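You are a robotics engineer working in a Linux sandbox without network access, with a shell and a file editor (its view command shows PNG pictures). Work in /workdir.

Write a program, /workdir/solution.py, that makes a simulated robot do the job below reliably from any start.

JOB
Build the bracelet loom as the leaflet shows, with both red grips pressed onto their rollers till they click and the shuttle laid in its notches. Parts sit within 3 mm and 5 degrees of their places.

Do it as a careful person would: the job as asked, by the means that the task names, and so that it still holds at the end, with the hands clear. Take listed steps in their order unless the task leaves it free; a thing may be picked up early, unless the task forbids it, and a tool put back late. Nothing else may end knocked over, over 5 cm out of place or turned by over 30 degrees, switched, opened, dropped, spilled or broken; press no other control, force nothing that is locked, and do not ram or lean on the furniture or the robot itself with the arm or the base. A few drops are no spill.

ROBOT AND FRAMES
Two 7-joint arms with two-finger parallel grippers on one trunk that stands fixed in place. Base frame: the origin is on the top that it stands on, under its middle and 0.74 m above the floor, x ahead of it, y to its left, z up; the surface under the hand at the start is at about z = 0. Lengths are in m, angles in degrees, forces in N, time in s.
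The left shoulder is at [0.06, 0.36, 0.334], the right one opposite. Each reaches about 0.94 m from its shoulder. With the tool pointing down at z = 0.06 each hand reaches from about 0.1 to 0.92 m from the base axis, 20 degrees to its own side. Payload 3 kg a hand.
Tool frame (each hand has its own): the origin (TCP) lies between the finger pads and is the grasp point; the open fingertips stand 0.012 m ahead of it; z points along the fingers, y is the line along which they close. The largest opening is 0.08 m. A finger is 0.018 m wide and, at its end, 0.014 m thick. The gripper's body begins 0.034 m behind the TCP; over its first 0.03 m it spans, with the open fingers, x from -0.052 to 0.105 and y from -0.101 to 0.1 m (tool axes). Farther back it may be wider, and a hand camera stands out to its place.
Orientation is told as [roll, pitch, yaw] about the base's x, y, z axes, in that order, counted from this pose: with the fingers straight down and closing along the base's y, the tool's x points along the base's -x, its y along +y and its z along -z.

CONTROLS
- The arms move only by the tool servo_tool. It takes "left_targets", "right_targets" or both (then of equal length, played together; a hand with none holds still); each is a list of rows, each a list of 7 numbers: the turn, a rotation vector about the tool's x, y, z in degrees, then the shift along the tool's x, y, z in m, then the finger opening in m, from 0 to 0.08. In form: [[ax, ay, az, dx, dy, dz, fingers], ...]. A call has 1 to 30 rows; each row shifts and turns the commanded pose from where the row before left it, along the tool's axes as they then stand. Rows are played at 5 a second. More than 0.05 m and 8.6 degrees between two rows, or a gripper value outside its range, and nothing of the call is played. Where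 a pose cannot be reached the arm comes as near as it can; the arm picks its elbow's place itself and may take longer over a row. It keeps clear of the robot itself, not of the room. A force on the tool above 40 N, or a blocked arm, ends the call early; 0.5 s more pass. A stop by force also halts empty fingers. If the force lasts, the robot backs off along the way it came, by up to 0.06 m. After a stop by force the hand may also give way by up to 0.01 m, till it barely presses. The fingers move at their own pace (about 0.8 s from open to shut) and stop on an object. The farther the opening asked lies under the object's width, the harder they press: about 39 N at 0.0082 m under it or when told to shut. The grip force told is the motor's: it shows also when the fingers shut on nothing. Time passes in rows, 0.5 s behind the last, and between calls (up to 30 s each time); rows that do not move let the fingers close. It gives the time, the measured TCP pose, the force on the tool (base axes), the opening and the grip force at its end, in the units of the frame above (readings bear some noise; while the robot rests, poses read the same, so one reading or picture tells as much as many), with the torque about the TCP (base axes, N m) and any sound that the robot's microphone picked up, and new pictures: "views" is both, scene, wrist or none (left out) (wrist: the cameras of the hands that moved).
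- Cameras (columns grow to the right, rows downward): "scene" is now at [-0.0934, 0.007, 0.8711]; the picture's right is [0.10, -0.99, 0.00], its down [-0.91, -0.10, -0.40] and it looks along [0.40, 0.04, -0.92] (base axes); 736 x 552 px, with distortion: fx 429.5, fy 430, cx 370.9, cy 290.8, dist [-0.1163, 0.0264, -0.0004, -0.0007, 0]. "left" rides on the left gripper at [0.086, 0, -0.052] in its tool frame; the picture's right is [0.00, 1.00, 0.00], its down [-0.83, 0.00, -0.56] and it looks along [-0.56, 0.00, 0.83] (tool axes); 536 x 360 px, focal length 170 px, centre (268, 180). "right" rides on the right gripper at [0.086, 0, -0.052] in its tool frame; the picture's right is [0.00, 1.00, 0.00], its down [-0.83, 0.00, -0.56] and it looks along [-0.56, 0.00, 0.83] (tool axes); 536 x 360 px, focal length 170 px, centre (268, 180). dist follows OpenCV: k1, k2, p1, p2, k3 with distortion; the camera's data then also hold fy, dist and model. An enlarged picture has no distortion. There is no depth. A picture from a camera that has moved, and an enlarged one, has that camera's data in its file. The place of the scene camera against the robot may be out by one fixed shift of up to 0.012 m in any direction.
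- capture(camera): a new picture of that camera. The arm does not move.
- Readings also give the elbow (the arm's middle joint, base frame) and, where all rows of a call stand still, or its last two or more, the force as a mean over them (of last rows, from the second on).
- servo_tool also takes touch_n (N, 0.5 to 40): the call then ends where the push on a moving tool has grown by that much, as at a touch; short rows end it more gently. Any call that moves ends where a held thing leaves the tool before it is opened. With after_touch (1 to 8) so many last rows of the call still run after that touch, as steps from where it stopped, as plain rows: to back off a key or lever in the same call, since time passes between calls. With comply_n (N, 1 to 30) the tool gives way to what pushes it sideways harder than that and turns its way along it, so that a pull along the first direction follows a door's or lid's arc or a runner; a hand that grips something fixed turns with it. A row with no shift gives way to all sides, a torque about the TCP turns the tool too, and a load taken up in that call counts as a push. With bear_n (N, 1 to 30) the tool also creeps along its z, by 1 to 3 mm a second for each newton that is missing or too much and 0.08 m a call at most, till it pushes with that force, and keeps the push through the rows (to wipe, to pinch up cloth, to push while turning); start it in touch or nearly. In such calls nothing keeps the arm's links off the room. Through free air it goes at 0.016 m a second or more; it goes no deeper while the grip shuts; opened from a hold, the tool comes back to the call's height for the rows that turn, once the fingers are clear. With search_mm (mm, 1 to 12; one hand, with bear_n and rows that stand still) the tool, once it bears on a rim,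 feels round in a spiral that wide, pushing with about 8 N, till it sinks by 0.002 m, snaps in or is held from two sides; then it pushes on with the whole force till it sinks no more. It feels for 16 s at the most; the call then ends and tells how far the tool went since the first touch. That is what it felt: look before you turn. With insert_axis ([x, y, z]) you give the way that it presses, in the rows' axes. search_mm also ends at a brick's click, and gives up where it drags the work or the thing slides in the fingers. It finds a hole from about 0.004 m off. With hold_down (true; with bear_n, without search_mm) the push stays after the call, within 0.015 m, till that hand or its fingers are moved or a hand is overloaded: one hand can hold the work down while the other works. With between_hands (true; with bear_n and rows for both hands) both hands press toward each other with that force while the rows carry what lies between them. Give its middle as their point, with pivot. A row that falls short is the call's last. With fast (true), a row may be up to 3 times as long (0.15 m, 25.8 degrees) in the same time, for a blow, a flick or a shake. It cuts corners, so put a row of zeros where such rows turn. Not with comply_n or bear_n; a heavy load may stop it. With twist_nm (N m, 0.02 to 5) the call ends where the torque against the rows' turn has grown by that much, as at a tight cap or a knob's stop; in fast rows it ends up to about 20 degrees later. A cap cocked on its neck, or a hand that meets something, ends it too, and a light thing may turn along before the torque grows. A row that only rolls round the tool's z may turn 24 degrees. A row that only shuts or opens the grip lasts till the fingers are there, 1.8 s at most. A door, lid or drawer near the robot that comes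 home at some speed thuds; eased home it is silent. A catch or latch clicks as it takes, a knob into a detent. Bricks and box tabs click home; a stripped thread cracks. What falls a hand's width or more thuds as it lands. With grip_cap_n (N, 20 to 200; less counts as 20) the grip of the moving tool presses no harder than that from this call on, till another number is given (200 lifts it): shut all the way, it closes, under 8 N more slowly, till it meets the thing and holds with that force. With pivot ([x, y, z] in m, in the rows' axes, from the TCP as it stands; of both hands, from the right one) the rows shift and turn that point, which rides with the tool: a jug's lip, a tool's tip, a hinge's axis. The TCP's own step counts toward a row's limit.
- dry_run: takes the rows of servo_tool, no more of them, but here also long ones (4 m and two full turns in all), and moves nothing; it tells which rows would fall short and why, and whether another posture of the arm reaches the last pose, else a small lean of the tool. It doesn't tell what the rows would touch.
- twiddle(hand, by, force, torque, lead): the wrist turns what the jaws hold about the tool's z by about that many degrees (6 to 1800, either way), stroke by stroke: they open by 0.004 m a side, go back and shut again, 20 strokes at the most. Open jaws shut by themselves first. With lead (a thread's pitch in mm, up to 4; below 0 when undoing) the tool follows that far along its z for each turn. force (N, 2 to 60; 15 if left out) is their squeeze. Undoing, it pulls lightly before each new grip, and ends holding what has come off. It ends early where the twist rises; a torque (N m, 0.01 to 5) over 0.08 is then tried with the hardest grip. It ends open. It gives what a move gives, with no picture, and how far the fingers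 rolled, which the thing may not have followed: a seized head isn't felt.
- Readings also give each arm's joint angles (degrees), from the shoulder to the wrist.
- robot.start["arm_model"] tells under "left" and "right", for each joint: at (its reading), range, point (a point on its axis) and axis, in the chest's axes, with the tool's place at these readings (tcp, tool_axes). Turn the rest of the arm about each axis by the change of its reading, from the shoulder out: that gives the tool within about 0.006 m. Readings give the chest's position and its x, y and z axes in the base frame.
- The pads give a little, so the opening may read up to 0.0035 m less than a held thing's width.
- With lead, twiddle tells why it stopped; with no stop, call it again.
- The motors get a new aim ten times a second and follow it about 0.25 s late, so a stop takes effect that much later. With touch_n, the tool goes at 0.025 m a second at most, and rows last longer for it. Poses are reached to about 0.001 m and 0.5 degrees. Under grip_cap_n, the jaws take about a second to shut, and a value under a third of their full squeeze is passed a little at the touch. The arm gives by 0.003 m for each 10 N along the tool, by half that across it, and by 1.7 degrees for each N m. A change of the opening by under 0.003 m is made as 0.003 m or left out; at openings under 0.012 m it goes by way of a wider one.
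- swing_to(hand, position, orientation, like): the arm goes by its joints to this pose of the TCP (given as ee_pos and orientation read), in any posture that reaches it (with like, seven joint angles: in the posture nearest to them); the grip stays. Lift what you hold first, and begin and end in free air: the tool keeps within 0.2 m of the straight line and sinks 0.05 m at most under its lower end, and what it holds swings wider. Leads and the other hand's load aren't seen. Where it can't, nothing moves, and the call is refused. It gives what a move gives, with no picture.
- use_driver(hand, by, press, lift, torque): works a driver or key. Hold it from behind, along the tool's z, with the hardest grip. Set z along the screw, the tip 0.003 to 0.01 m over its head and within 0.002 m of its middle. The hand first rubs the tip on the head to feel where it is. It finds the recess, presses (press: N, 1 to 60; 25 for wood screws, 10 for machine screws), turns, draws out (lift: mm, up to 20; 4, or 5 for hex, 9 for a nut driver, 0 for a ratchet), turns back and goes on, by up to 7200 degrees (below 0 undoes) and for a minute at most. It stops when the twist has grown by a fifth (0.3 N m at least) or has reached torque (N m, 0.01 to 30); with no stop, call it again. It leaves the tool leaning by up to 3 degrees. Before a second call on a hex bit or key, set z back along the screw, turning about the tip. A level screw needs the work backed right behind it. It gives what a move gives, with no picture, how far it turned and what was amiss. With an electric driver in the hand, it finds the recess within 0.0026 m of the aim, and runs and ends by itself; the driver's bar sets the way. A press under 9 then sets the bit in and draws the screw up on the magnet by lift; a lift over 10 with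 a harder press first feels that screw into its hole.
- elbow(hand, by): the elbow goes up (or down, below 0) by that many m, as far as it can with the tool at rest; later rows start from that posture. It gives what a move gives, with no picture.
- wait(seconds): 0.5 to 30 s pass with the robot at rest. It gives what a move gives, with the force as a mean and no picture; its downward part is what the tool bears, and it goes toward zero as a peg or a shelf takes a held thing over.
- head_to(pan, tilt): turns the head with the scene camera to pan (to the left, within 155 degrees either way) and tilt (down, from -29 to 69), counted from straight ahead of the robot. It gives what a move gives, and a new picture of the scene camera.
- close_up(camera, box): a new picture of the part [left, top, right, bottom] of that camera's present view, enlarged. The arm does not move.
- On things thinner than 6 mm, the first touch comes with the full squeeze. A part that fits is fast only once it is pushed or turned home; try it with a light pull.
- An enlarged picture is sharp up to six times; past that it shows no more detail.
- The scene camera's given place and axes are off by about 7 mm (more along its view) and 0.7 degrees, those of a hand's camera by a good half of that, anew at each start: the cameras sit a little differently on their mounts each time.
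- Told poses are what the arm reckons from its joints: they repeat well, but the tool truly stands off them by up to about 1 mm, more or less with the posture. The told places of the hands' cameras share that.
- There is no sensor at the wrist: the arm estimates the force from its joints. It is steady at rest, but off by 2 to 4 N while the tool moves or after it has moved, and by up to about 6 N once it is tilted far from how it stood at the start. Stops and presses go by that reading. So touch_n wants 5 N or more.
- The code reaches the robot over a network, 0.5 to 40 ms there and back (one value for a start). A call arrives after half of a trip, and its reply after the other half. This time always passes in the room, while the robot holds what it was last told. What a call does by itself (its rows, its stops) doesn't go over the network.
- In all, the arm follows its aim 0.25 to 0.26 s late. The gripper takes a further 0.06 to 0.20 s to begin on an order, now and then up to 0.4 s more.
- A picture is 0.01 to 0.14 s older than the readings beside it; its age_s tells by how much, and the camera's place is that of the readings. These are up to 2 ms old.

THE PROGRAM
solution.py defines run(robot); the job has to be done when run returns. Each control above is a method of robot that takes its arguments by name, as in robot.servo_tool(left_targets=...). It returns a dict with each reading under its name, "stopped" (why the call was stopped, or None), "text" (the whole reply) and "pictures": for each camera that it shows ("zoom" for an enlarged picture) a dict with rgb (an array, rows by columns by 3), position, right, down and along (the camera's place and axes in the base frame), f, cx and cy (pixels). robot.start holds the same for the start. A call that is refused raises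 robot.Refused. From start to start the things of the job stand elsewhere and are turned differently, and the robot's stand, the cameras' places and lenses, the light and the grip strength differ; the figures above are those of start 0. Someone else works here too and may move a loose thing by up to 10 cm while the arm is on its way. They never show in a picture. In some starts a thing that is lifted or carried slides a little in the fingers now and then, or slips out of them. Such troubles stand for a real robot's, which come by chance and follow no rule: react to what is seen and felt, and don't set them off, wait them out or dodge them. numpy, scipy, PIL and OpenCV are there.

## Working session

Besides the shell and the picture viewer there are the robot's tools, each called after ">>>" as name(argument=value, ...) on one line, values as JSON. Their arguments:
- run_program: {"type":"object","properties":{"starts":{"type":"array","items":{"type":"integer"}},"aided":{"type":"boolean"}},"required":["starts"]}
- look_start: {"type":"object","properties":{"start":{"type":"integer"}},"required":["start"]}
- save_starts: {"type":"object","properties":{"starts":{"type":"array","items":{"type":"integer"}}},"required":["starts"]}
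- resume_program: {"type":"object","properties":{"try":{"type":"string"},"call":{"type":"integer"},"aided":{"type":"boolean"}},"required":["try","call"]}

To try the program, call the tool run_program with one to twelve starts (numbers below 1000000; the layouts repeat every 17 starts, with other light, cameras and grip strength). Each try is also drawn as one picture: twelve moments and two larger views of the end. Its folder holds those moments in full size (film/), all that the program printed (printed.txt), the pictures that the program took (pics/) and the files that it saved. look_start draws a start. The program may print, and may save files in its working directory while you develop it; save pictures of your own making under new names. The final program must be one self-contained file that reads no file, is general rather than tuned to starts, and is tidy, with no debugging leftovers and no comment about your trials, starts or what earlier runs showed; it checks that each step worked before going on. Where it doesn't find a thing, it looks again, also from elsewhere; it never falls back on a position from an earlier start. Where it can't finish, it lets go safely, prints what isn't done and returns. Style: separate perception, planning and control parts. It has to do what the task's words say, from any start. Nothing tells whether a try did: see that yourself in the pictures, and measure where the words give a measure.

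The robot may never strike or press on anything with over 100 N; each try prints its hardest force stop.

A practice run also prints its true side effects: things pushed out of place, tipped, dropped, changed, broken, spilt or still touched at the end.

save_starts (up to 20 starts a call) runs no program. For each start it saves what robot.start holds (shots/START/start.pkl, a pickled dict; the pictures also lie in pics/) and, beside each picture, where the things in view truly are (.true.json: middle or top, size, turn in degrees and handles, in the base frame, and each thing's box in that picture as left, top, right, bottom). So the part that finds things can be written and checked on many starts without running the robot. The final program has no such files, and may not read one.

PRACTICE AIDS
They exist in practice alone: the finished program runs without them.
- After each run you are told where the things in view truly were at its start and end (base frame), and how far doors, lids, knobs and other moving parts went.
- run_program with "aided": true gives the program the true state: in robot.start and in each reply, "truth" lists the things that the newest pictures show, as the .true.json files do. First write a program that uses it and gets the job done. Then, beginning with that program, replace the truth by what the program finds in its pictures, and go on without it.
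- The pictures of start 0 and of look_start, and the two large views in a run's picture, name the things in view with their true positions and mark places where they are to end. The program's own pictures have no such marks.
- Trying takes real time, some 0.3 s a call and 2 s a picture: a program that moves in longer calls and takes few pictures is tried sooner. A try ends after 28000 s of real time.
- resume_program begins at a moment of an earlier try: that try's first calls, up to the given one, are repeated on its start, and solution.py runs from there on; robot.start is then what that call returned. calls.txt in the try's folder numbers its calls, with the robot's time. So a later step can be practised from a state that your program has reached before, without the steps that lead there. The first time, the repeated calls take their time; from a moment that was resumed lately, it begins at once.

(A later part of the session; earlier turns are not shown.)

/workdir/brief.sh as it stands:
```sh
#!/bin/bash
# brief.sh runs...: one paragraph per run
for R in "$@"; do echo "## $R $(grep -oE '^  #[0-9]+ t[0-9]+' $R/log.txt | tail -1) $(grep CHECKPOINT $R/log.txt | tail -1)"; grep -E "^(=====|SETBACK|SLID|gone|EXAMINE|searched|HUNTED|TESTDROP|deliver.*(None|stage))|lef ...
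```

```bash
cd /workdir; sed -n 1,420p dev/p3_planning.py
```

```text
# ======================================================================================
# Planning
# ======================================================================================

HOVER = 0.07
PARKED = np.array([-12.0, -35.0, 0.0, 140.0, 0.0, 75.0, -45.0])
AMPLE = 0.03
STAND_OFF = 6 * MM
ROOMY = np.array([0.028, 0.02])
SLIDE = 0.042
REGRASP_COST, DEAD_END_COST = 3, 15
SHARING_GAP, HANDOVER_SPARE, HANDOVER_STROKE = 0.008, 0.02, 0.06
MEETING_PLACES = ((0.33, 0, 0.17), (0.26, 0, 0.2), (0.33, 0, 0.26))
CLEARING = np.array([0.42, 0.0])


class Setback(Exception):
    """A step did not work; it may work after another look."""


class Snag(Setback):
    """A step did not work because of where a hand went; another way may do better."""


class Obstacles:
    """Posed shapes to keep clear of; clearances from them are only counted up to a limit."""

    def __init__(self, solids):
        self.solids = solids
        self.inverses = np.reshape([inverse(pose) for _, pose in solids], (-1, 4, 4))
        self.lows = np.reshape([shape.low for shape, _ in solids], (-1, 3))
        self.highs = np.reshape([shape.high for shape, _ in solids], (-1, 3))

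    def _local(self, points):
        """Each point in the frame of each obstacle."""
        turned = points @ self.inverses[:, :3, :3].reshape(-1, 3).T
        return turned.reshape(len(points), -1, 3) + self.inverses[:, :3, 3]

    def ball_gap(self, centres, radii):
        local = self._local(centres)
        outside = np.maximum(np.maximum(local - self.highs, self.lows - local), 0)
        rough = np.sqrt(dot(outside, outside)) - radii[:, None]
        return min((np.maximum(rough[:, k], self.solids[k][0].distance(local[:, k]) - radii).min()
                    for k in np.flatnonzero(rough.min(axis=0) < AMPLE)), default=AMPLE)

    def gap(self, solids, least=AMPLE):
        for shape, pose in solids:
            corners = self._local(apply(pose, shape.corners))
            rough = np.maximum(corners.min(axis=0) - self.highs, self.lows - corners.max(axis=0))
            for k in np.flatnonzero(rough.max(axis=1) < least):
                obstacle, relative = self.solids[k][0], self.inverses[k] @ pose
                least = obstacle.nearest(apply(relative, shape.probes), least)
                least = shape.nearest(apply(inverse(relative), obstacle.probes), least)
                if least < 0:
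                    return least
        return least


def gap(solids, others):
    return Obstacles(others).gap(solids)


def lowest(solids):
    return min(apply(pose, shape.corners)[:, 2].min() for shape, pose in solids)


def lean(tool):
    """The angle between the fingers and straight down."""
    return math.degrees(math.atan2(math.hypot(*tool[:2, 2]), -tool[2, 2]))


def hand_solids(tool):
    return [(PALM, tool), (CAMERA_BODY, tool)]


def gripper_solids(tool, opening, load=()):
    """The gripper at a pose, with a load that is posed in the tool's frame."""
    return hand_solids(tool) + finger_solids(tool, opening) + [(shape, tool @ pose) for shape, pose in load]


def cheapest(plans):
    return min(filter(None, plans), key=lambda plan: plan.cost, default=None)


def shortest_route(costs, is_clear, verdicts):
    """The cheapest chain of clear links from node 0 to node 1; links are only tested when needed."""
    for (a, b), clear in verdicts.items():
        costs[a, b] = costs[b, a] = costs[a, b] if clear else np.inf
    for _ in range(1500):
        lengths, before = dijkstra(costs, indices=1, return_predecessors=True)
        if np.isinf(lengths[0]):
            break
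        route = [0]
        while route[-1] != 1:
            route.append(before[route[-1]])
        for a, b in itertools.pairwise(route):
            verdicts[a, b] = verdicts.get((a, b)) or is_clear(a, b)
            if not verdicts[a, b]:
                costs[a, b] = costs[b, a] = np.inf
                break
        else:
            return route
    return None


def discomfort(joints):
    """A cost for postures that are near a joint's end, twisted, stretched or folded up."""
    room = np.minimum(joints - JOINT_LOW, JOINT_HIGH - joints)
    cramped = 3 * ramp(room, np.array([30, 25, 30, 10, 30, 15, 30]), 0) ** 2 + 1e3 * (room < 2.5)
    twisted = (joints / np.array([110, 130, 110, np.inf, 130, np.inf, np.inf])) ** 2
    elbow = joints[..., 3]
    stretched = 3 * ramp(elbow, 65, 30) ** 2 + 1e3 * (elbow < 36)
    folded = 3 * ramp(elbow - 9 * ramp(abs(joints[..., 2]), 60, 10), 160, 168)
    return (cramped + twisted).sum(axis=-1) + stretched + folded


def usable_postures(hand, tool):
    options = postures(hand, tool)
    return options[discomfort(options) < 1e3]


def nearest_of(options, joints):
    """Of some postures the one that is nearest to another, unless all are far from it."""
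    options = options[np.abs(options - joints).max(axis=1) < 45]
    return options[np.linalg.norm(options - joints, axis=1).argmin()] if len(options) else None


def nearest_posture(hand, tool, joints):
    return nearest_of(usable_postures(hand, tool), joints)


def look_pose(target, yaw, tilt, distance):
    """A tool pose whose camera sees the target a little above the fingers."""
    tool = turn("z", yaw) @ FINGERS_DOWN @ turn("y", tilt)
    return moved(tool, target - apply(tool @ HAND_CAMERA, distance * np.array([0, -0.15, 0.99])))


@dataclass
class Lane:
    """The way up from a tool pose: it runs at a slant, and may veer off once it is clear of the table."""
    slant: np.ndarray
    veer: np.ndarray

    def above(self, tool, height):
        return moved(tool, height * (UP + self.slant) + ramp(height, 0.015, HOVER) * self.veer)


@dataclass
class Station:
    """A tool pose to work at, and the posture above it from which it is reached."""
    tool: np.ndarray
    lane: Lane
    joints: np.ndarray
    hover_joints: np.ndarray
    opening: float
    cost: float


class Room:
    """What one arm has to keep clear of: things on the table, the wall, the trunk and the other arm."""

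    def __init__(self, hand, things, other_joints=PARKED, other_opening=WIDEST, snags=()):
        self.hand, self.things = hand, things
        self.snags = [tool for snagged, tool in snags if snagged == hand]
        self.other_balls = arm_balls(OTHER[hand], other_joints)
        other_gripper = gripper_solids(tool_at(OTHER[hand], other_joints), other_opening)
        fixtures = [(TRUNK, IDENTITY), (WALL, IDENTITY), *other_gripper]
        self.on_table, self.fixtures = Obstacles(things), Obstacles(fixtures)
        self.everything = Obstacles(things + fixtures)
        self._stations = {}

    def gripper_gap(self, tool, opening, load=()):
        """Clearance of the gripper and its load from the table and the things on it."""
        solids = gripper_solids(tool, opening, load)
        height = lowest(solids)
        return height if height < 0 else min(height, self.on_table.gap(solids))

    def links_gap(self, balls):
        """Clearance of the links, given as their balls, from everything."""
        radii = BALL_RADII[:, None] + BALL_RADII
        links, sizes = balls[ELBOW_BALLS], BALL_RADII[ELBOW_BALLS]
        return min((cdist(balls, balls) - radii)[WRIST_BALLS, STAND_BALLS].min(),
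                   (cdist(balls, self.other_balls) - radii).min(),
                   (links[:, 2] - sizes).min(), self.everything.ball_gap(links, sizes))

    def _posture_gap(self, joints, gripper):
        balls, before_wrist = arm_balls(self.hand, joints), slice(WRIST_BALLS.start - 1)
        centres = np.vstack([balls[before_wrist], self.other_balls])
        radii = np.concatenate([BALL_RADII[before_wrist], BALL_RADII])
        return min(gripper.ball_gap(centres, radii), self.links_gap(balls))

    def arm_gap(self, joints, opening, load=()):
        """Clearance of the links from everything, and of the gripper from the robot and the wall."""
        solids = gripper_solids(tool_at(self.hand, joints), opening, load)
        return min(self.fixtures.gap(solids), self._posture_gap(joints, Obstacles(solids)))

    def clear_postures(self, options, solids, margin, tries=8):
        """Those postures that keep a margin with the gripper at one place, the easiest first."""
        costs, gripper = discomfort(options), Obstacles(solids)
        fixed_gap = self.fixtures.gap(solids) if len(options) else 0
        for _ in range(tries if fixed_gap >= margin else 0):
            if np.isinf(costs.min()):
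                return
            joints = options[costs.argmin()]
            costs[np.abs(options - joints).max(axis=1) < 20] = np.inf
            clearance = min(fixed_gap, self._posture_gap(joints, gripper))
            if clearance >= margin:
                yield joints, clearance

    def free_posture(self, tool):
        """A posture with ample room for an empty hand at a pose, or None."""
        options = usable_postures(self.hand, tool)
        if not len(options) or self.gripper_gap(tool, WIDEST) < 0.02:
            return None
        return next(self.clear_postures(options, gripper_solids(tool, WIDEST), 0.02), [None])[0]

    def station(self, tool, width, entry=(0, 0, 0)):
        """A way to take or leave a thing of some width at a tool pose, or None.

        The tool comes down to the pose shifted by entry, and goes on from there. Open fingers come
        down along their pads, and from farther out where the arm cannot fold up enough.
        """
        key = (*(tool[:3].ravel() * 2000).round(), width, *entry)
        if key not in self._stations:
            closing, outward = tool[:3, 1] * bool(width), (tool[:3, 3] - SHOULDERS[self.hand]) * LEVEL
            slant = closing * LEVEL * closing[2] / (closing[2] ** 2 - 1)
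            found = self._find_station(tool, width, entry, Lane(slant, 0 * outward))
            if not found and tool[2, 3] < 0.025 and np.linalg.norm(outward) < 0.24:
                found = self._find_station(tool, width, entry, Lane(slant, 0.05 * unit(outward)))
            self._stations[key] = found
        return self._stations[key]

    def _find_station(self, tool, width, entry, lane):
        height = lowest(gripper_solids(tool, width or 0))
        options = usable_postures(self.hand, tool) if height > 1.5 * MM else ()
        if not len(options):
            return None
        shares = (0, 0.3, 0.6, 1) if any(entry) else (0.3, 0.6, 1)
        way = [tool] + [lane.above(moved(tool, entry), HOVER * share) for share in shares]
        body_gap = self.on_table.gap([solid for pose in way for solid in hand_solids(pose)], 8 * MM)
        if body_gap < 2 * MM:
            return None
        for spare, margin in ((22, 4), (14, 3), (9, 2), (6, 0.5)):
            opening = min(WIDEST, width + spare * MM) if width else 0
            fingers = [solid for pose in way for solid in finger_solids(pose, opening)]
            if lowest(fingers[:2]) > 1.5 * MM and self.on_table.gap(fingers, 5 * MM) >= margin * MM:
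                break
        else:
            return None
        tight = ramp(spare, 22, 0) + ramp(body_gap, 8 * MM, 0) + ramp(height, 3.5 * MM, 2 * MM)
        stations, above = [], functools.cache(lambda: usable_postures(self.hand, way[-1]))
        for joints, clearance in self.clear_postures(options, gripper_solids(tool, opening), 8 * MM):
            hover = nearest_of(above(), joints)
            clearance = 0 if hover is None else min(clearance, self.arm_gap(hover, opening))
            if clearance >= 8 * MM:
                cost = (discomfort(joints) + discomfort(hover)) / 2 + 4 * ramp(clearance, AMPLE, 8 * MM) ** 2
                stations.append(Station(tool, lane, joints, hover, opening, cost + tight + self.wariness(tool)))
            if clearance > 0.024:
                break
        return cheapest(stations)

    def wariness(self, tool):
        """A cost for going where the hand has got stuck before."""
        return sum(ramp(distance, 0.06, 0.02) * (1 + 2 * ramp(angle, 30, 0))
                   for distance, angle in (separation(tool, snag) for snag in self.snags))

    def path(self, start, goal, opening, load, effort):
        """Postures to swing through, ending with the goal, such that nothing is touched; or None.

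        An effort of 1 tries the straight way only, 2 also plain detours, 3 also random ones.
        """
        def clearances(joints):
            tool = tool_at(self.hand, joints)
            return np.array([self.gripper_gap(tool, opening, load), self.arm_gap(joints, opening, load)])

        def is_clear(a, b):
            steps = np.linspace(stops[a], stops[b], int(np.abs(stops[b] - stops[a]).max() / 2) + 3)
            needed = np.minimum(needs.get(a, ROOMY), needs.get(b, ROOMY))
            if any((clearances(joints) < needed).any() for joints in random.permutation(steps[1:-1])):
                return False
            places = np.array([tool_at(self.hand, joints)[:3, 3] for joints in steps])
            bulge = np.linalg.norm(places - np.linspace(places[0], places[-1], len(steps)), axis=1)
            return bulge.max() < 0.14 and places[:, 2].min() > places[[0, -1], 2].min() - 0.03

        random, stops, verdicts = np.random.default_rng(0), [start, goal], {}
        needs = {end: np.minimum(ROOMY, clearances(stops[end]) - 4 * MM) for end in (0, 1)}
        scattered = (centre + random.normal(0, spread, 7) for centre in (start, goal, (start + goal) / 2)
                     for spread in np.linspace(5, 35, 80))
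        for stopovers in ((), self._stopovers(start, goal), scattered)[:effort]:
            stops += [joints for joints in stopovers
                      if discomfort(joints) < 8 and (clearances(joints) >= ROOMY).all()]
            places = [tool_at(self.hand, joints)[:3, 3] for joints in stops]
            route = shortest_route(0.7 + cdist(stops, stops) / 100 + cdist(places, places) / 0.2,
                                   is_clear, verdicts)
            if route:
                return [stops[index] for index in route[1:]]
        return None

    def _stopovers(self, start, goal):
        """Postures above and beside the straight way between two postures, and on the way to parking."""
        yield PARKED
        for a, b, count in ((start, goal, 6), (start, PARKED, 3), (goal, PARKED, 3)):
            ends = [tool_at(self.hand, joints)[:3, 3] for joints in (a, b)]
            for joints, place in zip(np.linspace(a, b, count), np.linspace(*ends, count)):
                tool = make_pose(tool_at(self.hand, joints)[:3, :3], place)
                inward = unit(np.r_[CLEARING - place[:2], 0])
                for up, aside in ((0.04, 0), (0.1, 0), (0.04, 0.05), (0.12, 0.09)):
                    stop = nearest_posture(self.hand, moved(tool, up * UP + aside * inward), joints)
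                    if stop is not None:
                        yield stop


def plan_looks(room, target, asides, distance=0.25):
    """Postures from which a camera sees a target from different sides, each shifted by an aside."""
    chosen = []
    for aside in asides:
        options = []
        for yaw, tilt in itertools.product(range(-180, 180, 30), (0, 20)):
            joints = room.free_posture(look_pose(target, yaw, tilt, distance) @ shift(y=aside))
            if joints is not None:
                alike = sum(3 * ramp(abs((yaw - other + 180) % 360 - 180), 100, 0) for other, _ in chosen)
                options.append((discomfort(joints) + tilt / 40 + alike, yaw, joints))
        if options:
            chosen.append(min(options, key=lambda option: option[0])[1:])
    return sorted((joints for _, joints in chosen), key=lambda joints: joints[6])


def plan_watch(rooms, points, worker):
    """A posture from which a camera sees points past the working tool and across it, or None."""
    options, target = [], points.mean(axis=0)
    for yaw, tilt, distance in itertools.product(range(-180, 180, 15), (-35, -20, -5), (0.3, 0.36)):
        tool = look_pose(target, yaw, tilt, distance)
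        eye = (tool @ HAND_CAMERA)[:3, 3]
        hidden = np.any([shape.hides(apply(inverse(pose), eye), apply(inverse(pose), points))
                         for shape, pose in hand_solids(worker) + rooms[0].things], axis=0)
        options.append((10 * distance + 8 * hidden.mean() - 4 * abs(unit(target - eye) @ worker[:3, 1]), tool))
    for _, tool in sorted(options, key=lambda option: option[0]):
        joints = rooms[0].free_posture(tool)
        if joints is not None and all(room.arm_gap(joints, WIDEST) > 0.025 for room in rooms):
            return joints
    return None


@dataclass
class Hold:
    """How a hand holds a part at a station."""
    hand: str
    grasp: Pinch
    station: Station
    cost: float


def is_workable(tool):
    return lean(tool) < 62 and abs(tool[2, 1]) < 0.75


def lean_cost(tool):
    return (lean(tool) / 30) ** 2 + 4 * tool[2, 1] ** 2


@functools.cache
def grasps_of(kind):
    """Every pinch of a kind at every tilt at which the hand stays clear of the part itself."""
    found = {}
    for pinch, quarter, tilt, flip, back in itertools.product(
            kind.pinches, turns("y", 4), kind.tilts, turns("z", 2), kind.stand_backs):
        grasp = pinch.pose @ quarter @ turn("y", tilt) @ flip @ shift(z=-back * MM)
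        if gap(hand_solids(grasp), [(kind.shape, IDENTITY)]) > 6 * MM:
            for twin in kind.twins:
                key = tuple((twin @ grasp * 2000).round().ravel())
                found.setdefault(key, Pinch(twin @ grasp, pinch.width, pinch.cost + back / 10))
    return list(found.values())


def rooms_among(things, snags=()):
    return {hand: Room(hand, things, snags=snags) for hand in HANDS}


def plan_holds(room, grasps, pose, entry=(0, 0, 0), slack=0.0, limit=np.inf):
    """The easiest way for a hand to hold a part at a pose, and those that cost up to slack more."""
    holds = []
    options = [(grasp.cost + lean_cost(pose @ grasp.pose), grasp)
               for grasp in grasps if is_workable(pose @ grasp.pose)]
    for cost, grasp in sorted(options, key=lambda option: option[0]):
        station = room.station(pose @ grasp.pose, grasp.width, entry) if cost < limit else None
        if station:
            holds.append(Hold(room.hand, grasp, station, cost + station.cost))
            limit = min(limit, holds[-1].cost + slack)
    return [hold for hold in holds if hold.cost <= limit]


def all_holds(rooms, kind, pose, entry=(0, 0, 0), slack=5.0):
    return [hold for room in rooms.values() for hold in plan_holds(room, grasps_of(kind), pose, entry, slack)]


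def twin_grasps(kind, grasp):
    return [Pinch(twin @ grasp.pose, grasp.width, 0) for twin in kind.twins]


@dataclass
class Route:
    """How a part is taken and where it goes next: into its seat, onto the table or to the other hand.

    The cost is that of the whole way to the seat.
    """
    first: Hold
    cost: float
    place: Station = None
    seat: Seat = None
    stage: np.ndarray = None
    handover: "Handover" = None


def plan_carry(rooms, kind, holds, pose, entry=(0, 0, 0), limit=np.inf):
    """Of some holds on a part, the one with which the same hand gets it to a pose most easily."""
    best = None
    for hold in sorted(holds, key=lambda hold: hold.cost):
        grasps = twin_grasps(kind, hold.grasp) if hold.cost < limit else ()
```

```bash
cd /workdir; sed -n 420,700p dev/p3_planning.py
```

```text
        grasps = twin_grasps(kind, hold.grasp) if hold.cost < limit else ()
        place = cheapest(plan_holds(rooms[hold.hand], grasps, pose, entry, limit=limit - hold.cost))
        if place:
            limit = hold.cost + place.cost
            best = Route(hold, limit, place.station)
    return best


def free_spots(things, radius, count=3):
    """Places on the table, handy for both arms, with as much room round them as there is."""
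    spots = np.array(list(itertools.product(np.arange(0.16, 0.5, 0.02), np.arange(-0.44, 0.45, 0.02), [0])))
    space = np.min([np.linalg.norm((spots - place)[:, :2], axis=1) - 0.16 for place in SHOULDERS.values()], axis=0)
    for shape, pose in [*things, (TRUNK, IDENTITY)]:
        corners = apply(pose, shape.corners)
        outline = cv2.convexHull(np.float32(corners[:, :2]))
        distances = [-cv2.pointPolygonTest(outline, tuple(spot[:2]), True) for spot in spots]
        space = np.minimum(space, np.array(distances) - 0.03 * (corners[:, 2].max() > 0.045))
    merits = np.where(space > radius + 0.012, np.minimum(space, radius + 0.07) - 0.1 * abs(spots[:, 1]), -np.inf)
    chosen = []
    while len(chosen) < count and merits.max() > -np.inf:
        chosen.append(spots[merits.argmax()])
        merits[np.linalg.norm(spots - chosen[-1], axis=1) < 0.15] = -np.inf
    return chosen


def plan_staging(rooms, kind, holds, onward, keep_off=()):
    """Where to put a held part down so that it can be taken again with one of the onward holds."""
    best = None
    spots = free_spots([*rooms["left"].things, *keep_off], kind.shape.radius)
    for lie, spot, yaw in itertools.product(kind.lies[1 if kind.rest else 0:], spots, turns("z", 8)):
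        stage, limit = shift(*spot) @ yaw @ lie, best.cost - 0.3 if best else np.inf
        there = plan_carry(rooms, kind, holds, moved(stage, MM * UP), limit=limit)
        if there:
            again = plan_carry(rooms, kind, onward, stage, limit=limit - there.cost)
            cost = there.cost + (again.cost if again else DEAD_END_COST)
            best = cheapest([best, replace(there, cost=cost, stage=stage)])
    return best and replace(best, cost=best.cost + REGRASP_COST)


def plan_let_go(room, radius):
    """A posture high over a free spot of the table, or None."""
    spots = free_spots(room.things, radius) or free_spots(room.things, radius / 2)
    choices = (room.free_posture(shift(*spot[:2], radius + 0.08) @ yaw @ FINGERS_DOWN)
               for spot in spots for yaw in turns("z", 4))
    return min((joints for joints in choices if joints is not None), key=discomfort, default=None)


@dataclass
class Handover:
    """The taker's grasp, and for each hand its opening and its posture before they meet."""
    grasp: Pinch
    postures: dict
    cost: float


def sharing_gap(first, second):
    """The clearance between two hands while either one comes to a part that the other holds."""
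    def coming(grasp):
        return [solid for back in (0, 0.015, 0.03) for solid in
                gripper_solids(grasp.pose @ shift(z=-back), min(WIDEST, grasp.width + HANDOVER_SPARE))]

    shut = [gripper_solids(grasp.pose, grasp.width) for grasp in (first, second)]
    least = gap(*shut)
    return least if least < SHARING_GAP else min(least, gap(coming(first), shut[1]), gap(coming(second), shut[0]))


def plan_meeting(things, shape, giver, given, taken):
    """Where in the air two hands can both hold a part with their grasps; or None."""
    taker, grasps = OTHER[giver], {giver: given.pose, OTHER[giver]: taken.pose}
    wrists = [apply(grasps[hand], (0, 0, -0.15)) for hand in HANDS]
    abreast = make_pose(Rotation.align_vectors([(0, 1, 0)], [wrists[0] - wrists[1]])[0].as_matrix(), 0)
    options = []
    for place, yaw, spin in itertools.product(MEETING_PLACES, (0, -30, 30), turns("y", 12)):
        pose = shift(*place) @ turn("z", yaw) @ spin @ abreast @ shift(*-shape.middle)
        choices = [postures(hand, pose @ grasps[hand]) for hand in (giver, taker)]
        if all(len(choice) for choice in choices):
            joints = [choice[discomfort(choice).argmin()] for choice in choices]
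            options.append((sum(map(discomfort, joints)) + 10 * (place[2] - 0.15), pose, *joints))
    for cost, pose, giving, taking in sorted(options, key=lambda option: option[0])[:15]:
        before, after = (nearest_posture(hand, pose @ grasps[hand] @ shift(z=-HANDOVER_STROKE), joints)
                         for hand, joints in ((taker, taking), (giver, giving)))
        if cost > 100 or before is None or after is None:
            continue
        alone = [(Room(giver, things), giving, [(shape, inverse(given.pose))]),
                 (Room(giver, things), after, []), (Room(taker, things), before, [])]
        if (all(room.gripper_gap(tool_at(room.hand, joints), WIDEST, load) > 0.025
                and room.arm_gap(joints, WIDEST, load) > 0.02 for room, joints, load in alone)
                and Room(taker, things, giving, given.width).links_gap(arm_balls(taker, taking)) > 0.02):
            return Handover(taken, {giver: giving, taker: before}, cost)
    return None


def plan_handover(rooms, kind, holds, onward):
    """How to pass a held part to the other hand so that it has one of the onward holds."""
    def wrist(grasp):
        return apply(grasp.pose, (0, 0, -0.12))

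    pairs, routes = [], []
    for hold, place in itertools.product(holds, onward):
        for taken in twin_grasps(kind, place.grasp) if hold.hand != place.hand else ():
            apart = np.linalg.norm(wrist(hold.grasp) - wrist(taken))
            if apart > 0.16:
                pairs.append((hold.cost + place.cost + 2 * ramp(apart, 0.24, 0.16), hold, taken))
    for cost, hold, taken in sorted(pairs, key=lambda pair: pair[0])[:3000]:
        clearance = sharing_gap(hold.grasp, taken)
        if clearance >= SHARING_GAP:
            meeting = plan_meeting(rooms[hold.hand].things, kind.shape, hold.hand, hold.grasp, taken)
            cost += REGRASP_COST + 2 * ramp(clearance, AMPLE, SHARING_GAP)
            routes.append(meeting and Route(hold, cost + meeting.cost, handover=meeting))
            if len(routes) >= (5 if any(routes) else 15):
                break
    return cheapest(routes)


def plan_route(rooms, holds, seat, loom):
    """The easiest way to a seat for a part that can be held in these ways; or None."""
    kind, goal, entry = seat.kind, loom @ seat.pose, seat.entry(loom)
    route = plan_carry(rooms, kind, holds, goal, entry)
    if holds and (not route or route.cost > REGRASP_COST + 4):
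        regrasp = plan_handover if kind.rest else plan_staging
        route = cheapest([route, regrasp(rooms, kind, holds, all_holds(rooms, kind, goal, entry))])
    return route and replace(route, seat=seat)


def pushing_tools(point, direction):
    """Costs and poses of a tool whose shut fingertips touch a point, to push it in a level direction."""
    tips = np.vstack([apply(pose, shape.pieces[0]) for shape, pose in finger_solids(IDENTITY, 0)])
    for back, aside, roll in itertools.product((5, 15, 30, 45), range(-40, 41, 20), range(0, 360, 90)):
        tool = (turn("z", heading(direction)) @ turn("x", aside) @ turn("y", -back) @ FINGERS_DOWN
                @ turn("z", roll))
        corners = apply(tool, tips)
        foremost = corners[corners @ direction > (corners @ direction).max() - MM]
        cost = abs(back - 20) / 30 + (aside / 35) ** 2 + roll % 180 / 90
        yield cost, moved(tool, point - foremost.mean(axis=0))


@dataclass
class Squeeze:
    """For each hand the station just off an end of a roller and the direction in which it pushes."""
    stations: dict
    directions: dict
    cost: float


def plan_squeezes(rooms, grip, seat):
    """Ways to push a grip toward its seat and the axle's far tip against it, the easiest first."""
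    ends = [apply(grip, (GRIP.shape.low[0] - MM, 0, 0)),
            apply(seat @ inverse(GRIP_ON_ROLLER), (AXLE_TAIL * MM, 0, 0))]
    along, pairs = unit(ends[1] - ends[0]), []
    for hands in (HANDS, HANDS[::-1]):
        directions = dict(zip(hands, (along, -along)))
        options = [[(cost + discomfort(postures(hand, tool)).min(initial=1e3) + rooms[hand].wariness(tool), tool)
                    for cost, tool in pushing_tools(end - STAND_OFF * directions[hand], directions[hand])]
                   for hand, end in zip(hands, ends)]
        pairs += [(a[0] + b[0], dict(zip(hands, (a[1], b[1]))), directions)
                  for a, b in itertools.product(*options) if a[0] + b[0] < 12]
    for cost, tools, directions in sorted(pairs, key=lambda pair: pair[0]):
        left, right = (rooms[hand].station(tools[hand], None) for hand in HANDS)
        if left and right and all(Room("left", [], other, 0).arm_gap(joints, 0) > 0.025
                                  for joints in (left.joints, left.hover_joints)
                                  for other in (right.joints, right.hover_joints)):
            yield Squeeze({"left": left, "right": right}, directions, cost)


def loom_solids(loom, seats):
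    return [(BASE.shape, loom), *((seat.kind.shape, loom @ seat.pose) for seat in seats)]


def building_cost(things, loom, limit):
    """How hard it is to fit the rollers and grips to a loom at a pose; counted up to a limit."""
    cost = 0.0
    for seat in sorted(seats_of(ROLLER) + seats_of(GRIP), key=lambda seat: (loom @ seat.pose)[0, 3]):
        before, pose = loom_solids(loom, seats_before(seat)), loom @ seat.pose
        plans = [cheapest(all_holds(rooms_among(things + before), seat.kind, pose, seat.entry(loom), 0))]
        if seat.kind is GRIP and plans[0]:
            rooms = rooms_among([*things, *before, (GRIP.shape, pose)])
            plans.append(next(plan_squeezes(rooms, pose, pose), None))
        cost += sum((plan.cost if plan else DEAD_END_COST) ** 2 / 2 for plan in plans)
        if cost > limit:
            break
    return cost


def taking_cost(things, kind, pose):
    """How hard it may be to take a part whose place is only known to a few millimetres."""
    rooms = rooms_among(things)
    holds = [cheapest(all_holds(rooms, kind, moved(pose, 4 * MM * way[:3, 0]), slack=0)) for way in turns("z", 3)]
    return max(hold.cost if hold else DEAD_END_COST for hold in holds)


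def in_the_way(solids, start, end, shape=BASE.shape):
    """True if something stands where a shape would slide from one pose to another."""
    first, *later = ((shape, between(start, end, share)) for share in np.linspace(0, 1, 6))
    return any(gap(later, [solid]) < min(0.01, gap([first], [solid]) - MM) for solid in solids)


def bearing_tools(shape, pose):
    """Costs and poses of a tool whose shut fingertips are just above a part."""
    part, half_length = Obstacles([(shape, pose)]), (shape.high - shape.middle) * (1, 0, 0)
    for share, yaw, tilt in itertools.product((0, -0.4, 0.4, -0.8, 0.8), turns("z", 12), (0, -25, 25)):
        place = apply(pose, shape.middle + share * half_length)
        tool = shift(*place) @ yaw @ FINGERS_DOWN @ turn("y", tilt) @ shift(z=-FINGER.high[2])
        while part.gap(gripper_solids(tool, 0), 2 * MM) < 2 * MM:
            tool = moved(tool, 2 * MM * UP)
        yield 3 * abs(share) + abs(tilt) / 25, tool


@dataclass
class Drag:
    """A level stroke over which shut fingertips draw a part along, and the station at its end."""
    hand: str
    station: Station
    stroke: np.ndarray
    cost: float


def plan_drag(rooms, kind, pose):
    """How to draw a part that cannot be gripped to where it can; or None."""
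    things, strokes, start = rooms["left"].things, [], moved(pose, 3 * MM * UP)
    for way, length in itertools.product(turns("z", 12), (0.025, 0.05, 0.1)):
        stroke = length * (levelled(pose) @ way)[:3, 0]
        if not in_the_way(things, start, moved(start, stroke), kind.shape):
            end, flat = moved(pose, stroke), nearest_lie(kind, moved(pose, stroke))
            end = flat if gap([(kind.shape, flat)], things) > 0 else end
            detour = length + np.linalg.norm(end[:2, 3] - CLEARING) * 1.5
            strokes.append((taking_cost(things, kind, end) + 10 * detour, stroke))
    tools = sorted(bearing_tools(kind.shape, pose), key=lambda option: option[0])
    for _, stroke in sorted(strokes, key=lambda option: option[0]):
        best = None
        for (cost, tool), room in itertools.product(tools, rooms.values()):
            station = (not best or cost < best.cost) and room.station(moved(tool, stroke), None, -stroke)
            best = cheapest([best, station and Drag(room.hand, station, stroke, cost + station.cost)])
        if best:
            return best
    return None


@dataclass
class Site:
    """Which way round the loom is built on its base, and where it should stand for the rollers."""
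    start: np.ndarray
    end: np.ndarray
    cost: float


def plan_sites(things, small_parts, base):
    """For each way round the best site; the base is only slid a little, where the arms need room."""
    toward = heading(CLEARING - base[:2, 3])
    slides = [(0, 0, 0), *itertools.product([SLIDE], toward + np.array([0, -30, 30, -60, 60]), (0, -23, 23))]
    for twin in BASE.twins:
        best = Site(base @ twin, base @ twin, np.inf)
        for length, direction, yaw in slides:
            end = moved(best.start @ turn("z", yaw), length * turn("z", direction)[:3, 0])
            cost = 0
            if length:
                if in_the_way([*things, (TRUNK, IDENTITY)], best.start, end):
                    continue
                cost = 4 + abs(yaw) / 20 + 3 * sum(in_the_way([part], best.start, end) for part in small_parts)
            if cost + 1 < best.cost:
                cost += building_cost(things, end, best.cost - cost)
                best = cheapest([best, Site(best.start, end, cost)])
        yield best
```

```bash
cd /workdir; cat dev/p1_models.py
```

```text
# ======================================================================================
# Models: the kit, the loom that the leaflet shows, and the robot
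# ======================================================================================

BASE_TOP = 22
SIDE_Y = 45
SIDE_TOP = 56
TENON_X, TENON_DEPTH = 80, 12
AXLE_RADIUS, AXLE_TIP, AXLE_TAIL = 5, 68, -53
# The cuts in a side's upper edge, in millimetres: middle, width and height of the floor.
ROLLER_CUTS = ((-105, 11, 30), (105, 11, 30))
COMB_CUTS = ((-65, 7, 44), (65, 7, 44))
HEDDLE_CUT = (-18, 9, 38)
SHUTTLE_CUT = (25, 25.5, 49)


def base_shape():
    inner, outer, half = SIDE_Y - 6.1, SIDE_Y + 6.1, 15.1
    heights = (9, BASE_TOP)
    pieces = [box((-140, 140), (-66, 66), (0, 9))]
    pieces += [box((-140, 140), ys, heights) for ys in ((-66, -outer), (-inner, inner), (outer, 66))]
    pieces += [box(xs, ys, heights) for ys in ((-outer, -inner), (inner, outer)) for xs in (
        (-140, -TENON_X - half), (half - TENON_X, TENON_X - half), (TENON_X + half, 140))]
    shape = Shape([(piece, "brown") for piece in pieces])
    on_outside = (np.abs(shape.edge_points[:, :2]) > shape.high[:2] - MM).any(axis=1)
    shape.bevel = 2.3 * MM * on_outside
    return shape


def side_shape():
    cuts = sorted([*ROLLER_CUTS, *COMB_CUTS, HEDDLE_CUT, SHUTTLE_CUT])
    walls = [-130, *(x + sign * width / 2 for x, width, _ in cuts for sign in (-1, 1)), 130]
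    pieces = [box((-130, 130), (-6, 6), (0, 30))]
    pieces += [box((x - width / 2, x + width / 2), (-6, 6), (30, floor))
               for x, width, floor in cuts if floor > 30]
    for left, right in zip(walls[::2], walls[1::2]):
        a, b = (4 if abs(wall) == 130 else 1.3 for wall in (left, right))
        pieces.append(plate([(left, 30), (right, 30), (left, SIDE_TOP - a), (left + a, SIDE_TOP),
                             (right - b, SIDE_TOP), (right, SIDE_TOP - b)], 12))
    for x in (-TENON_X, TENON_X):
        pieces.append(plate([(x + sign * half, z) for sign in (-1, 1)
                             for half, z in ((15, 0), (15, -9), (13.5, -TENON_DEPTH))], 12))
    return Shape([(piece, "wood") for piece in pieces], bevel=0.5 * MM)


def roller_shape():
    drum = lathe([(-38, 12), (-36, 14), (36, 14), (38, 12)], 8, phase=0.5)
    long_end = lathe([(38, AXLE_RADIUS), (AXLE_TIP - 2, AXLE_RADIUS), (AXLE_TIP, 3.6)], 16)
    short_end = lathe([(AXLE_TAIL, AXLE_RADIUS), (-38, AXLE_RADIUS)], 16)
    return Shape([(drum, "wood"), (long_end, "steel"), (short_end, "steel")])


def grip_shape():
    """The bore opens toward +x; the origin lies in the middle of the ribbed ring."""
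    core = lathe([(-14, 12), (-11, 15), (7, 15)], 24)
    rib = np.vstack([box((-7, 7), (-3.4, 3.4), (14.5,)), box((-7, 7), (-0.8, 0.8), (16.7,))])
    ribs = [apply(turn("x", angle), rib) for angle in range(0, 360, 30)]
    cap = lathe([(-14.1, 12), (-14, 12)], 24)
    # The bore's rim tells the two ends apart, so its edge counts threefold.
    bore_rims = [(lathe([(7, AXLE_RADIUS), (7.1, AXLE_RADIUS)], 16), "any")] * 3
    return Shape([(piece, "red") for piece in [core, cap, *ribs]] + bore_rims)


def comb_shape():
    pieces = [box((-62, 62), (-3, 3), (8, 28)), box((-35, 35), (-3, 3), (28, 32)),
              plate([(s * x, z) for s in (-1, 1) for x, z in ((38.4, 8), (38.4, 1.5), (37, 0))], 6)]
    hook = ((51.6, 8), (51.6, 3), (54.5, 0), (58.5, 0), (62, 3.5), (62, 8))
    pieces += [plate([(sign * x, z) for x, z in hook], 6) for sign in (-1, 1)]
    return Shape([(piece, "teal") for piece in pieces], bevel=0.3 * MM)


def heddle_shape():
    pieces = [box((-37, 37), (-4, 4), (0, 72)), box((-60, -37), (-4, 4), (30, 52)),
              box((37, 60), (-4, 4), (30, 52))]
    return Shape([(piece, "white") for piece in pieces], bevel=0.5 * MM)


def shuttle_shape():
    prong = ((31, 0), (65, 0), (75, 7), (75, 12), (31, 12))
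    pieces = [(np.array([(sx * x, sy * y, z) for x, y in prong for z in (-2.5, 2.5)]) * MM, "wood")
              for sx in (-1, 1) for sy in (-1, 1)]
    yarn = lathe([(-31, 12.5), (31, 12.5)], 16) * (1, 1, 8.6 / 12.5)
    return Shape(pieces + [(yarn, "pink")])


def leaflet_shape():
    """A propped-up board with a white margin; the origin is the middle of its foot."""
    margin = [box((-210, 210), (0, 2), zs) for zs in ((0, 8), (289, 297))]
    margin += [box(xs, (0, 2), (8, 289)) for xs in ((-210, -202), (202, 210))]
    pieces = [(piece, "white") for piece in margin] + [(box((-202, 202), (0, 2), (8, 289)), "any")]
    prop = np.vstack([box((-205, 205), (5, 135), (0,)), box((-205, 205), (135,), (255,))])
    return Shape([(apply(turn("x", -27), piece), colour) for piece, colour in pieces] + [(prop, "any")])


@dataclass
class Pinch:
    """A way to hold a part: the tool's pose on it, the width there and how much it is disliked."""
    pose: np.ndarray
    width: float
    cost: float


def pinches(xs, zs, width, roll=0, y=0):
    """Pinches on a grid in millimetres; the first x and the first z are the best."""
    return [Pinch(shift(x * MM, y * MM, z * MM) @ turn("x", roll), width * MM,
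                  abs(x) / 25 + min(2, abs(z - zs[0]) / 8)) for x in xs for z in zs]


def edge_pinches(xs, z, width, thickness):
    """Pinches from edge to edge, for a plate that lies on either face."""
    return [pinch for sign in (-1, 1)
            for pinch in pinches(xs, (z,), width, roll=90, y=sign * (15 - thickness / 2))]


@dataclass(eq=False)
class Kind:
    """A kind of part, with the turns that leave it alike, its ways to lie and to be held."""
    name: str
    shape: Shape
    colour: str
    twins: list
    lies: list
    pinches: list = field(default_factory=list)
    rest: Shape = None
    tilts: tuple = (0, 15, 30, 45, 60, 75)
    stand_backs: tuple = (0,)


def turns(axis, count):
    return [turn(axis, 360 * k / count) for k in range(count)]


def lying(height, axis="x", degrees=0):
    return shift(z=height * MM) @ turn(axis, degrees)


LEAFLET = Kind("leaflet", leaflet_shape(), "white", turns("z", 1), [lying(0)])
BASE = Kind("base", base_shape(), "brown", turns("z", 2), [lying(0)])
SIDE = Kind("side", side_shape(), "wood", turns("z", 1),
            [lying(18), lying(6, "x", 90), lying(6, "x", -90)],
            pinches((0, -42, 49, -85, 85), (36, 46, 16), 12)
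            + edge_pinches((0, -42, 49, -119, 119), 28, 56, 12),
            rest=Shape([(box((-107, 107), (-23, 23), (-18, -12)), "steel"),
                        (box((-107, 107), (-13, 13), (-12, 10)), "steel")]))
ROLLER = Kind("roller", roller_shape(), "wood", turns("x", 8), [lying(13)],
              pinches((0, -14, 14, -27, 27), (2.5,), 26))
GRIP = Kind("grip", grip_shape(), "red", turns("x", 12),
            [lying(16.4), lying(7, "y", 90), lying(14, "y", -90)],
            pinches((-10, -7, -3, 3), (0,), 33), tilts=(0, 15, 35, 45, 55, 75), stand_backs=(0, 6))
COMB = Kind("comb", comb_shape(), "teal", turns("z", 2), [lying(6), lying(3, "x", 90)],
            pinches((0, -24, 24), (28, 33, 38.3, 4), 6) + pinches((-52, 52), (20,), 6)
            + edge_pinches((0, -24, 24), 16, 32, 6) + edge_pinches((-55, 55), 14, 28, 6),
            rest=Shape([(box((-35, 35), (-25, 25), (-6, 0)), "steel"),
                        (box((-35, 35), (-9, 9), (0, 12)), "steel")]))
HEDDLE = Kind("heddle", heddle_shape(), "white", turns("z", 2), [lying(6), lying(4, "x", 90)],
              pinches((0, -24, 24), (66, 6), 8) + pinches((-50, 50), (41,), 8)
              + edge_pinches((-50, 50), 41, 22, 8), rest=COMB.rest)
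SHUTTLE = Kind("shuttle", shuttle_shape(), "pink",
               [a @ b for a in turns("z", 2) for b in turns("x", 2)], [lying(8.6)],
               pinches((0, -20, 20, -45, 45, -62, 62), (7, 10), 25))
KIT = ((SHUTTLE, 1), (SIDE, 2), (ROLLER, 2), (GRIP, 2), (COMB, 2), (HEDDLE, 1))
UNSURVEYED = Shape([(box((0, 700), (-800, 800), (0, 80)), "any")])


@dataclass(eq=False)
class Seat:
    """A part's place in the loom's frame, and the stroke over which it slides in."""
    name: str
    kind: Kind
    pose: np.ndarray
    depth: float
    direction: tuple = (0, 0, -1)

    def way_in(self, loom):
        return loom[:3, :3] @ self.direction

    def entry(self, loom):
        """The level shift from the seat to where the part is brought down."""
        return tuple(-(self.depth + 0.012) * self.way_in(loom) * LEVEL)


def across(cut, height):
    """A pose across the loom, over a cut's floor; x points to the loom's front, which is -y."""
    x, _, floor = cut
    return shift(x * MM, 0, (BASE_TOP + floor + height) * MM) @ turn("z", -90)


ENDS = ("left", "right")
GRIP_ON_ROLLER = shift(x=60.5 * MM) @ turn("z", 180)
SEATS = [
    *(Seat(f"{name} side", SIDE, shift(0, y * MM, BASE_TOP * MM), TENON_DEPTH * MM)
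      for name, y in (("back", SIDE_Y), ("front", -SIDE_Y))),
    *(Seat(f"{end} roller", ROLLER, across(cut, AXLE_RADIUS), 34 * MM)
      for end, cut in zip(ENDS, ROLLER_CUTS)),
    *(Seat(f"{end} grip", GRIP, across(cut, AXLE_RADIUS) @ GRIP_ON_ROLLER, 15 * MM, (0, 1, 0))
      for end, cut in zip(ENDS, ROLLER_CUTS)),
    *(Seat(f"{end} comb", COMB, across(cut, -8), 20 * MM) for end, cut in zip(ENDS, COMB_CUTS)),
    Seat("heddle", HEDDLE, across(HEDDLE_CUT, -30), 48 * MM),
    Seat("shuttle", SHUTTLE, across(SHUTTLE_CUT, 2.5), 7 * MM)]


def seats_of(kind):
    return [seat for seat in SEATS if seat.kind is kind]


def seats_before(seat):
    return SEATS[:SEATS.index(seat)]
```

```bash
cd /workdir; ./brief.sh runs/028_start15 runs/028_start10 runs/028_start12 runs/028_start9 runs/028_start4
```

```text
## runs/028_start15   #791 t1272 CHECKPOINT 759 cpu 239
back side L 0.2;front side R 0.6;L roller R 2.4 lean 15;R roller R 2.8;TESTDROP;HUNTED roller 4 0.77 [ 1.8 1. -0. ] z0.013 tilt90;R roller R 2.4;L grip R 6.1 lean 35;squeeze L grip 0.8;R grip R 6.0 lean 45;squeeze R grip 2.8;L comb R 2.0;R comb R 2.3;TESTDROP;HUNTED comb 4 0.73 [0.5 0.5 6. ] z0.009 tilt90;drag comb L 2.5 [ -1. -100. 0.];gone heddle;HUNTED comb 4 0.24 [0.4 0.3 6. ] z0.009 tilt90;HUNTED heddle 2 0.1 [ -24.8 -1073.4 0. ] z0.042 tilt0;HUNTED heddle 4 0.8 [0. 0.5 0. ] z0.042 tilt0;HUNTED comb 4 0.78 [0.6 0.1 6. ] z0.009 tilt90;drag comb R 2.1 [ -2. -100. 0.];gone heddle;HUNTED comb 2 0.57 [0.6 1.1 6. ] z0.009 tilt90;HUNTED heddle 2 0.1 [ -29.8 -1154.4 0.9] z0.042 tilt0;HUNTED heddle 2 0.79 [0.1 0.7 0. ] z0.042 tilt0;drag comb R 2.0 [-51. -86. 0.];gone heddle;HUNTED comb 2 0.57 [0.2 1.2 6. ] z0.009 tilt90;HUNTED heddle 2 0.11 [ -85.1 -1216.9 -29.6] z0.042 tilt0;HUNTED heddle 2 0.76 [ 0.4 -0.3 0. ] z0.042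 tilt0;drag comb R 2.4 [ 2. 100. 0.];gone heddle;HUNTED comb 2 0.21 [0.7 2. 6. ] z0.009 tilt90;HUNTED heddle 2 0.11 [ -86.7 -1152.5 -9.6] z0.042 tilt0;HUNTED heddle 2 0.77 [ 0. -0.3 0. ] z0.042 tilt0;HUNTED comb 2 0.28 [ 5.1 -3.8 -13. ] z0.009 tilt90;HUNTED comb 2 0.51 [ 0.9 -0.8 -4.7] z0.009 tilt90;drag comb L 2.8 [-85. 52. 0.];gone heddle;HUNTED comb 4 0.7 [-0.3 -0.7 6. ] z0.009 tilt90;HUNTED heddle 2 0.08 [ -182.2 -1113.1 21.6] z0.042 tilt0;HUNTED heddle 4 0.88 [0.4 0.1 0. ] z0.042 tilt0;drag comb L 1.9 [ 0. 100. 0.];HUNTED comb 4 0.81 [0.2 0.1 3. ] z0.006 tilt90;R comb L 10.2;SLID;handover 7.2;! comb has slid in the fingers;
## runs/028_start10   #815 t1247 CHECKPOINT 809 cpu 298
front side L 0.4;back side R 0.6;TESTDROP;HUNTED side 4 0.75 [0.7 0.2 0. ] z0.04 tilt0;back side R 0.6;slide;L roller L 1.2;R roller R 3.3 lean 15;R grip R 5.8 lean 45;EXAMINE R roller 0.9 [-0.73 -0.13 -0.27 11.89 0.03 0.11];squeeze R grip 0.9;L grip L 7.1 lean 45;SLID;squeeze L grip 3.3;L comb L 1.9;R comb R 2.2;TESTDROP;HUNTED comb 4 0.67 [0.4 0.2 0.1] z0.074 tilt0;heddle L 0.8;TESTDROP;HUNTED heddle 2 0.16 [ -194.7 -1011.2 -25.2] z0.004 tilt90;HUNTED heddle 4 0.81 [-0.2 -0.4 -0. ] z0.004 tilt90;heddle L 10.0;handover 6.6;SLID;! heddle has slid in the fingers;handover 6.2;shuttle R 4.0;! R hand was stopped: out of reach;shuttle R 4.9;TESTDROP;HUNTED shuttle 2 0.78 [-0.1 -0.5 0.4] z0.01 tilt45;drag shuttle R 1.3 [ 12. -99. 0.];HUNTED shuttle 2 0.75 [ 0.2 -1.1 0.4] z0.009 tilt0;shuttle L 13.3 lean 30;stage;shuttle L 1.3;DROP#738;HUNTED shuttle 4 0.83 [ 0.3 -0.2 -0.8] z0.01 tilt45;drag shuttle L 0.0 [ -3. -25. 0.];HUNTED shuttle 4 0.83 [ 0.6 0.3 -1.6] z0.01 tilt45;drag shuttle L 0.0 [ 20. -15. 0.];HUNTED shuttle 4 0.84 [-0.2 -0.5 -1. ] z0.01 tilt45;drag shuttle L 0.0 [25. -3. 0.];
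## runs/028_start12   #688 t1047 CHECKPOINT 711 cpu 315
HUNTED comb 2 0.66 [ 0.6 0.5 -6.1] z0.022 tilt0;clear grip L True;stage;front side L 0.4;back side L 0.4;TESTDROP;HUNTED side 4 0.7 [ 0.9 -0.3 -6. ] z0.034 tilt0;back side L 0.4;clear grip R True;stage;TESTDROP;HUNTED grip 4 0.75 [-0.2 -0.5 0.5] z0.011 tilt180;slide;R roller R 0.4;L roller R 10.2;stage;TESTDROP;HUNTED roller 4 0.78 [0.7 0.5 0.5] z0.025 tilt73;drag roller R 0.0 [-37. 93. 0.];gone grip;HUNTED roller 4 0.72 [ 0.6 0.4 -0. ] z0.013 tilt90;HUNTED grip 4 0.66 [ 0. -1.2 -0.4] z0.016 tilt90;drag roller R 0.1 [-10. 100. 0.];HUNTED roller 4 0.77 [ 0.8 0.7 -0. ] z0.013 tilt90;drag roller R 0.1 [-42. -91. 0.];HUNTED roller 4 0.72 [ 0.5 1. -0. ] z0.013 tilt90;L roller L 11.6 lean 15;stage;L roller L 4.4 lean 15;R grip L 0.6;squeeze R grip 1.9;L grip L 2.8;2x ! arms have no clear way;stage;L grip L 4.2;3x ! arms have no clear way;stage;L grip L 9.5 lean 15;8x ! hands cannot get at the L grip;
## runs/028_start9   #567 t879 CHECKPOINT 565 cpu 209
front side R 0.6;TESTDROP;HUNTED side 4 0.44 [ 0.3 0. -0. ] z0.006 tilt90;HUNTED side 4 0.47 [ 0. -0.2 -0. ] z0.006 tilt90;front side R 2.7;back side L 11.6;handover 9.4;searched -0.43;slide;R roller R 2.5;L roller L 2.8 lean 15;L grip R 6.0 lean 55;squeeze L grip 1.8;R grip L 11.9 lean 55;! L hand was stopped: out of reach;R grip R 12.9 lean 55;stage;TESTDROP;6x ! part that is due is not found;
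## runs/028_start4   #1039 t1629 CHECKPOINT 1025 cpu 337
clear grip L True;stage;back side L 0.3;front side L 0.9 lean 15;DROP#144;HUNTED side 4 0.67 [-0.5 -0.3 -6. ] z0.034 tilt0;front side L 0.4;SLID;slide;R roller R 1.0;L roller R 10.7 lean 15;stage;TESTDROP;HUNTED roller 4 0.81 [-0.8 1. -0. ] z0.013 tilt90;L roller L 2.1;SLID;! roller has slid in the fingers or its place has moved;R grip R 8.4 lean 35;squeeze R grip 1.0;L grip L 11.9 lean 55;2x ! L hand was stopped: out of reach;stage;L grip L 8.2 lean 15;squeeze L grip 4.4;L comb L 2.4;! R hand was stopped: out of reach;L comb L 4.5;TESTDROP;HUNTED comb 4 0.82 [-0.3 0.3 0.4] z0.014 tilt113;drag comb R 0.4 [-32. -95. 0.];HUNTED comb 2 0.82 [-0. 0.2 -0. ] z0.003 tilt90;L comb R 12.3;handover 7.7;heddle L 1.5 lean 15;SLID;TESTDROP;HUNTED heddle 2 0.11 [-275.2 -861.5 72. ] z0.076 tilt58;HUNTED heddle 4 0.87 [-0. -0.3 0.7] z0.076 tilt58;heddle R 3.3 lean 28;shuttle R 2.8;TESTDROP;HUNTED shuttle 4 0.72 [-0.7 0.3 0.4] z0.009 tilt0;shuttle L 2.5;searched 4.16;searched 4.26;! shuttle does not go in;searched 8.49;! shuttle does not go in;searched 8.35;! shuttle does not go in;SLID;searched 1.75;EXAMINE shuttle 0.86 [ 2.81 -5.53 5.24 -21.06 -0.32 -0.56];! shuttle is not in its seat;shuttle L 5.5 lean 21;
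```

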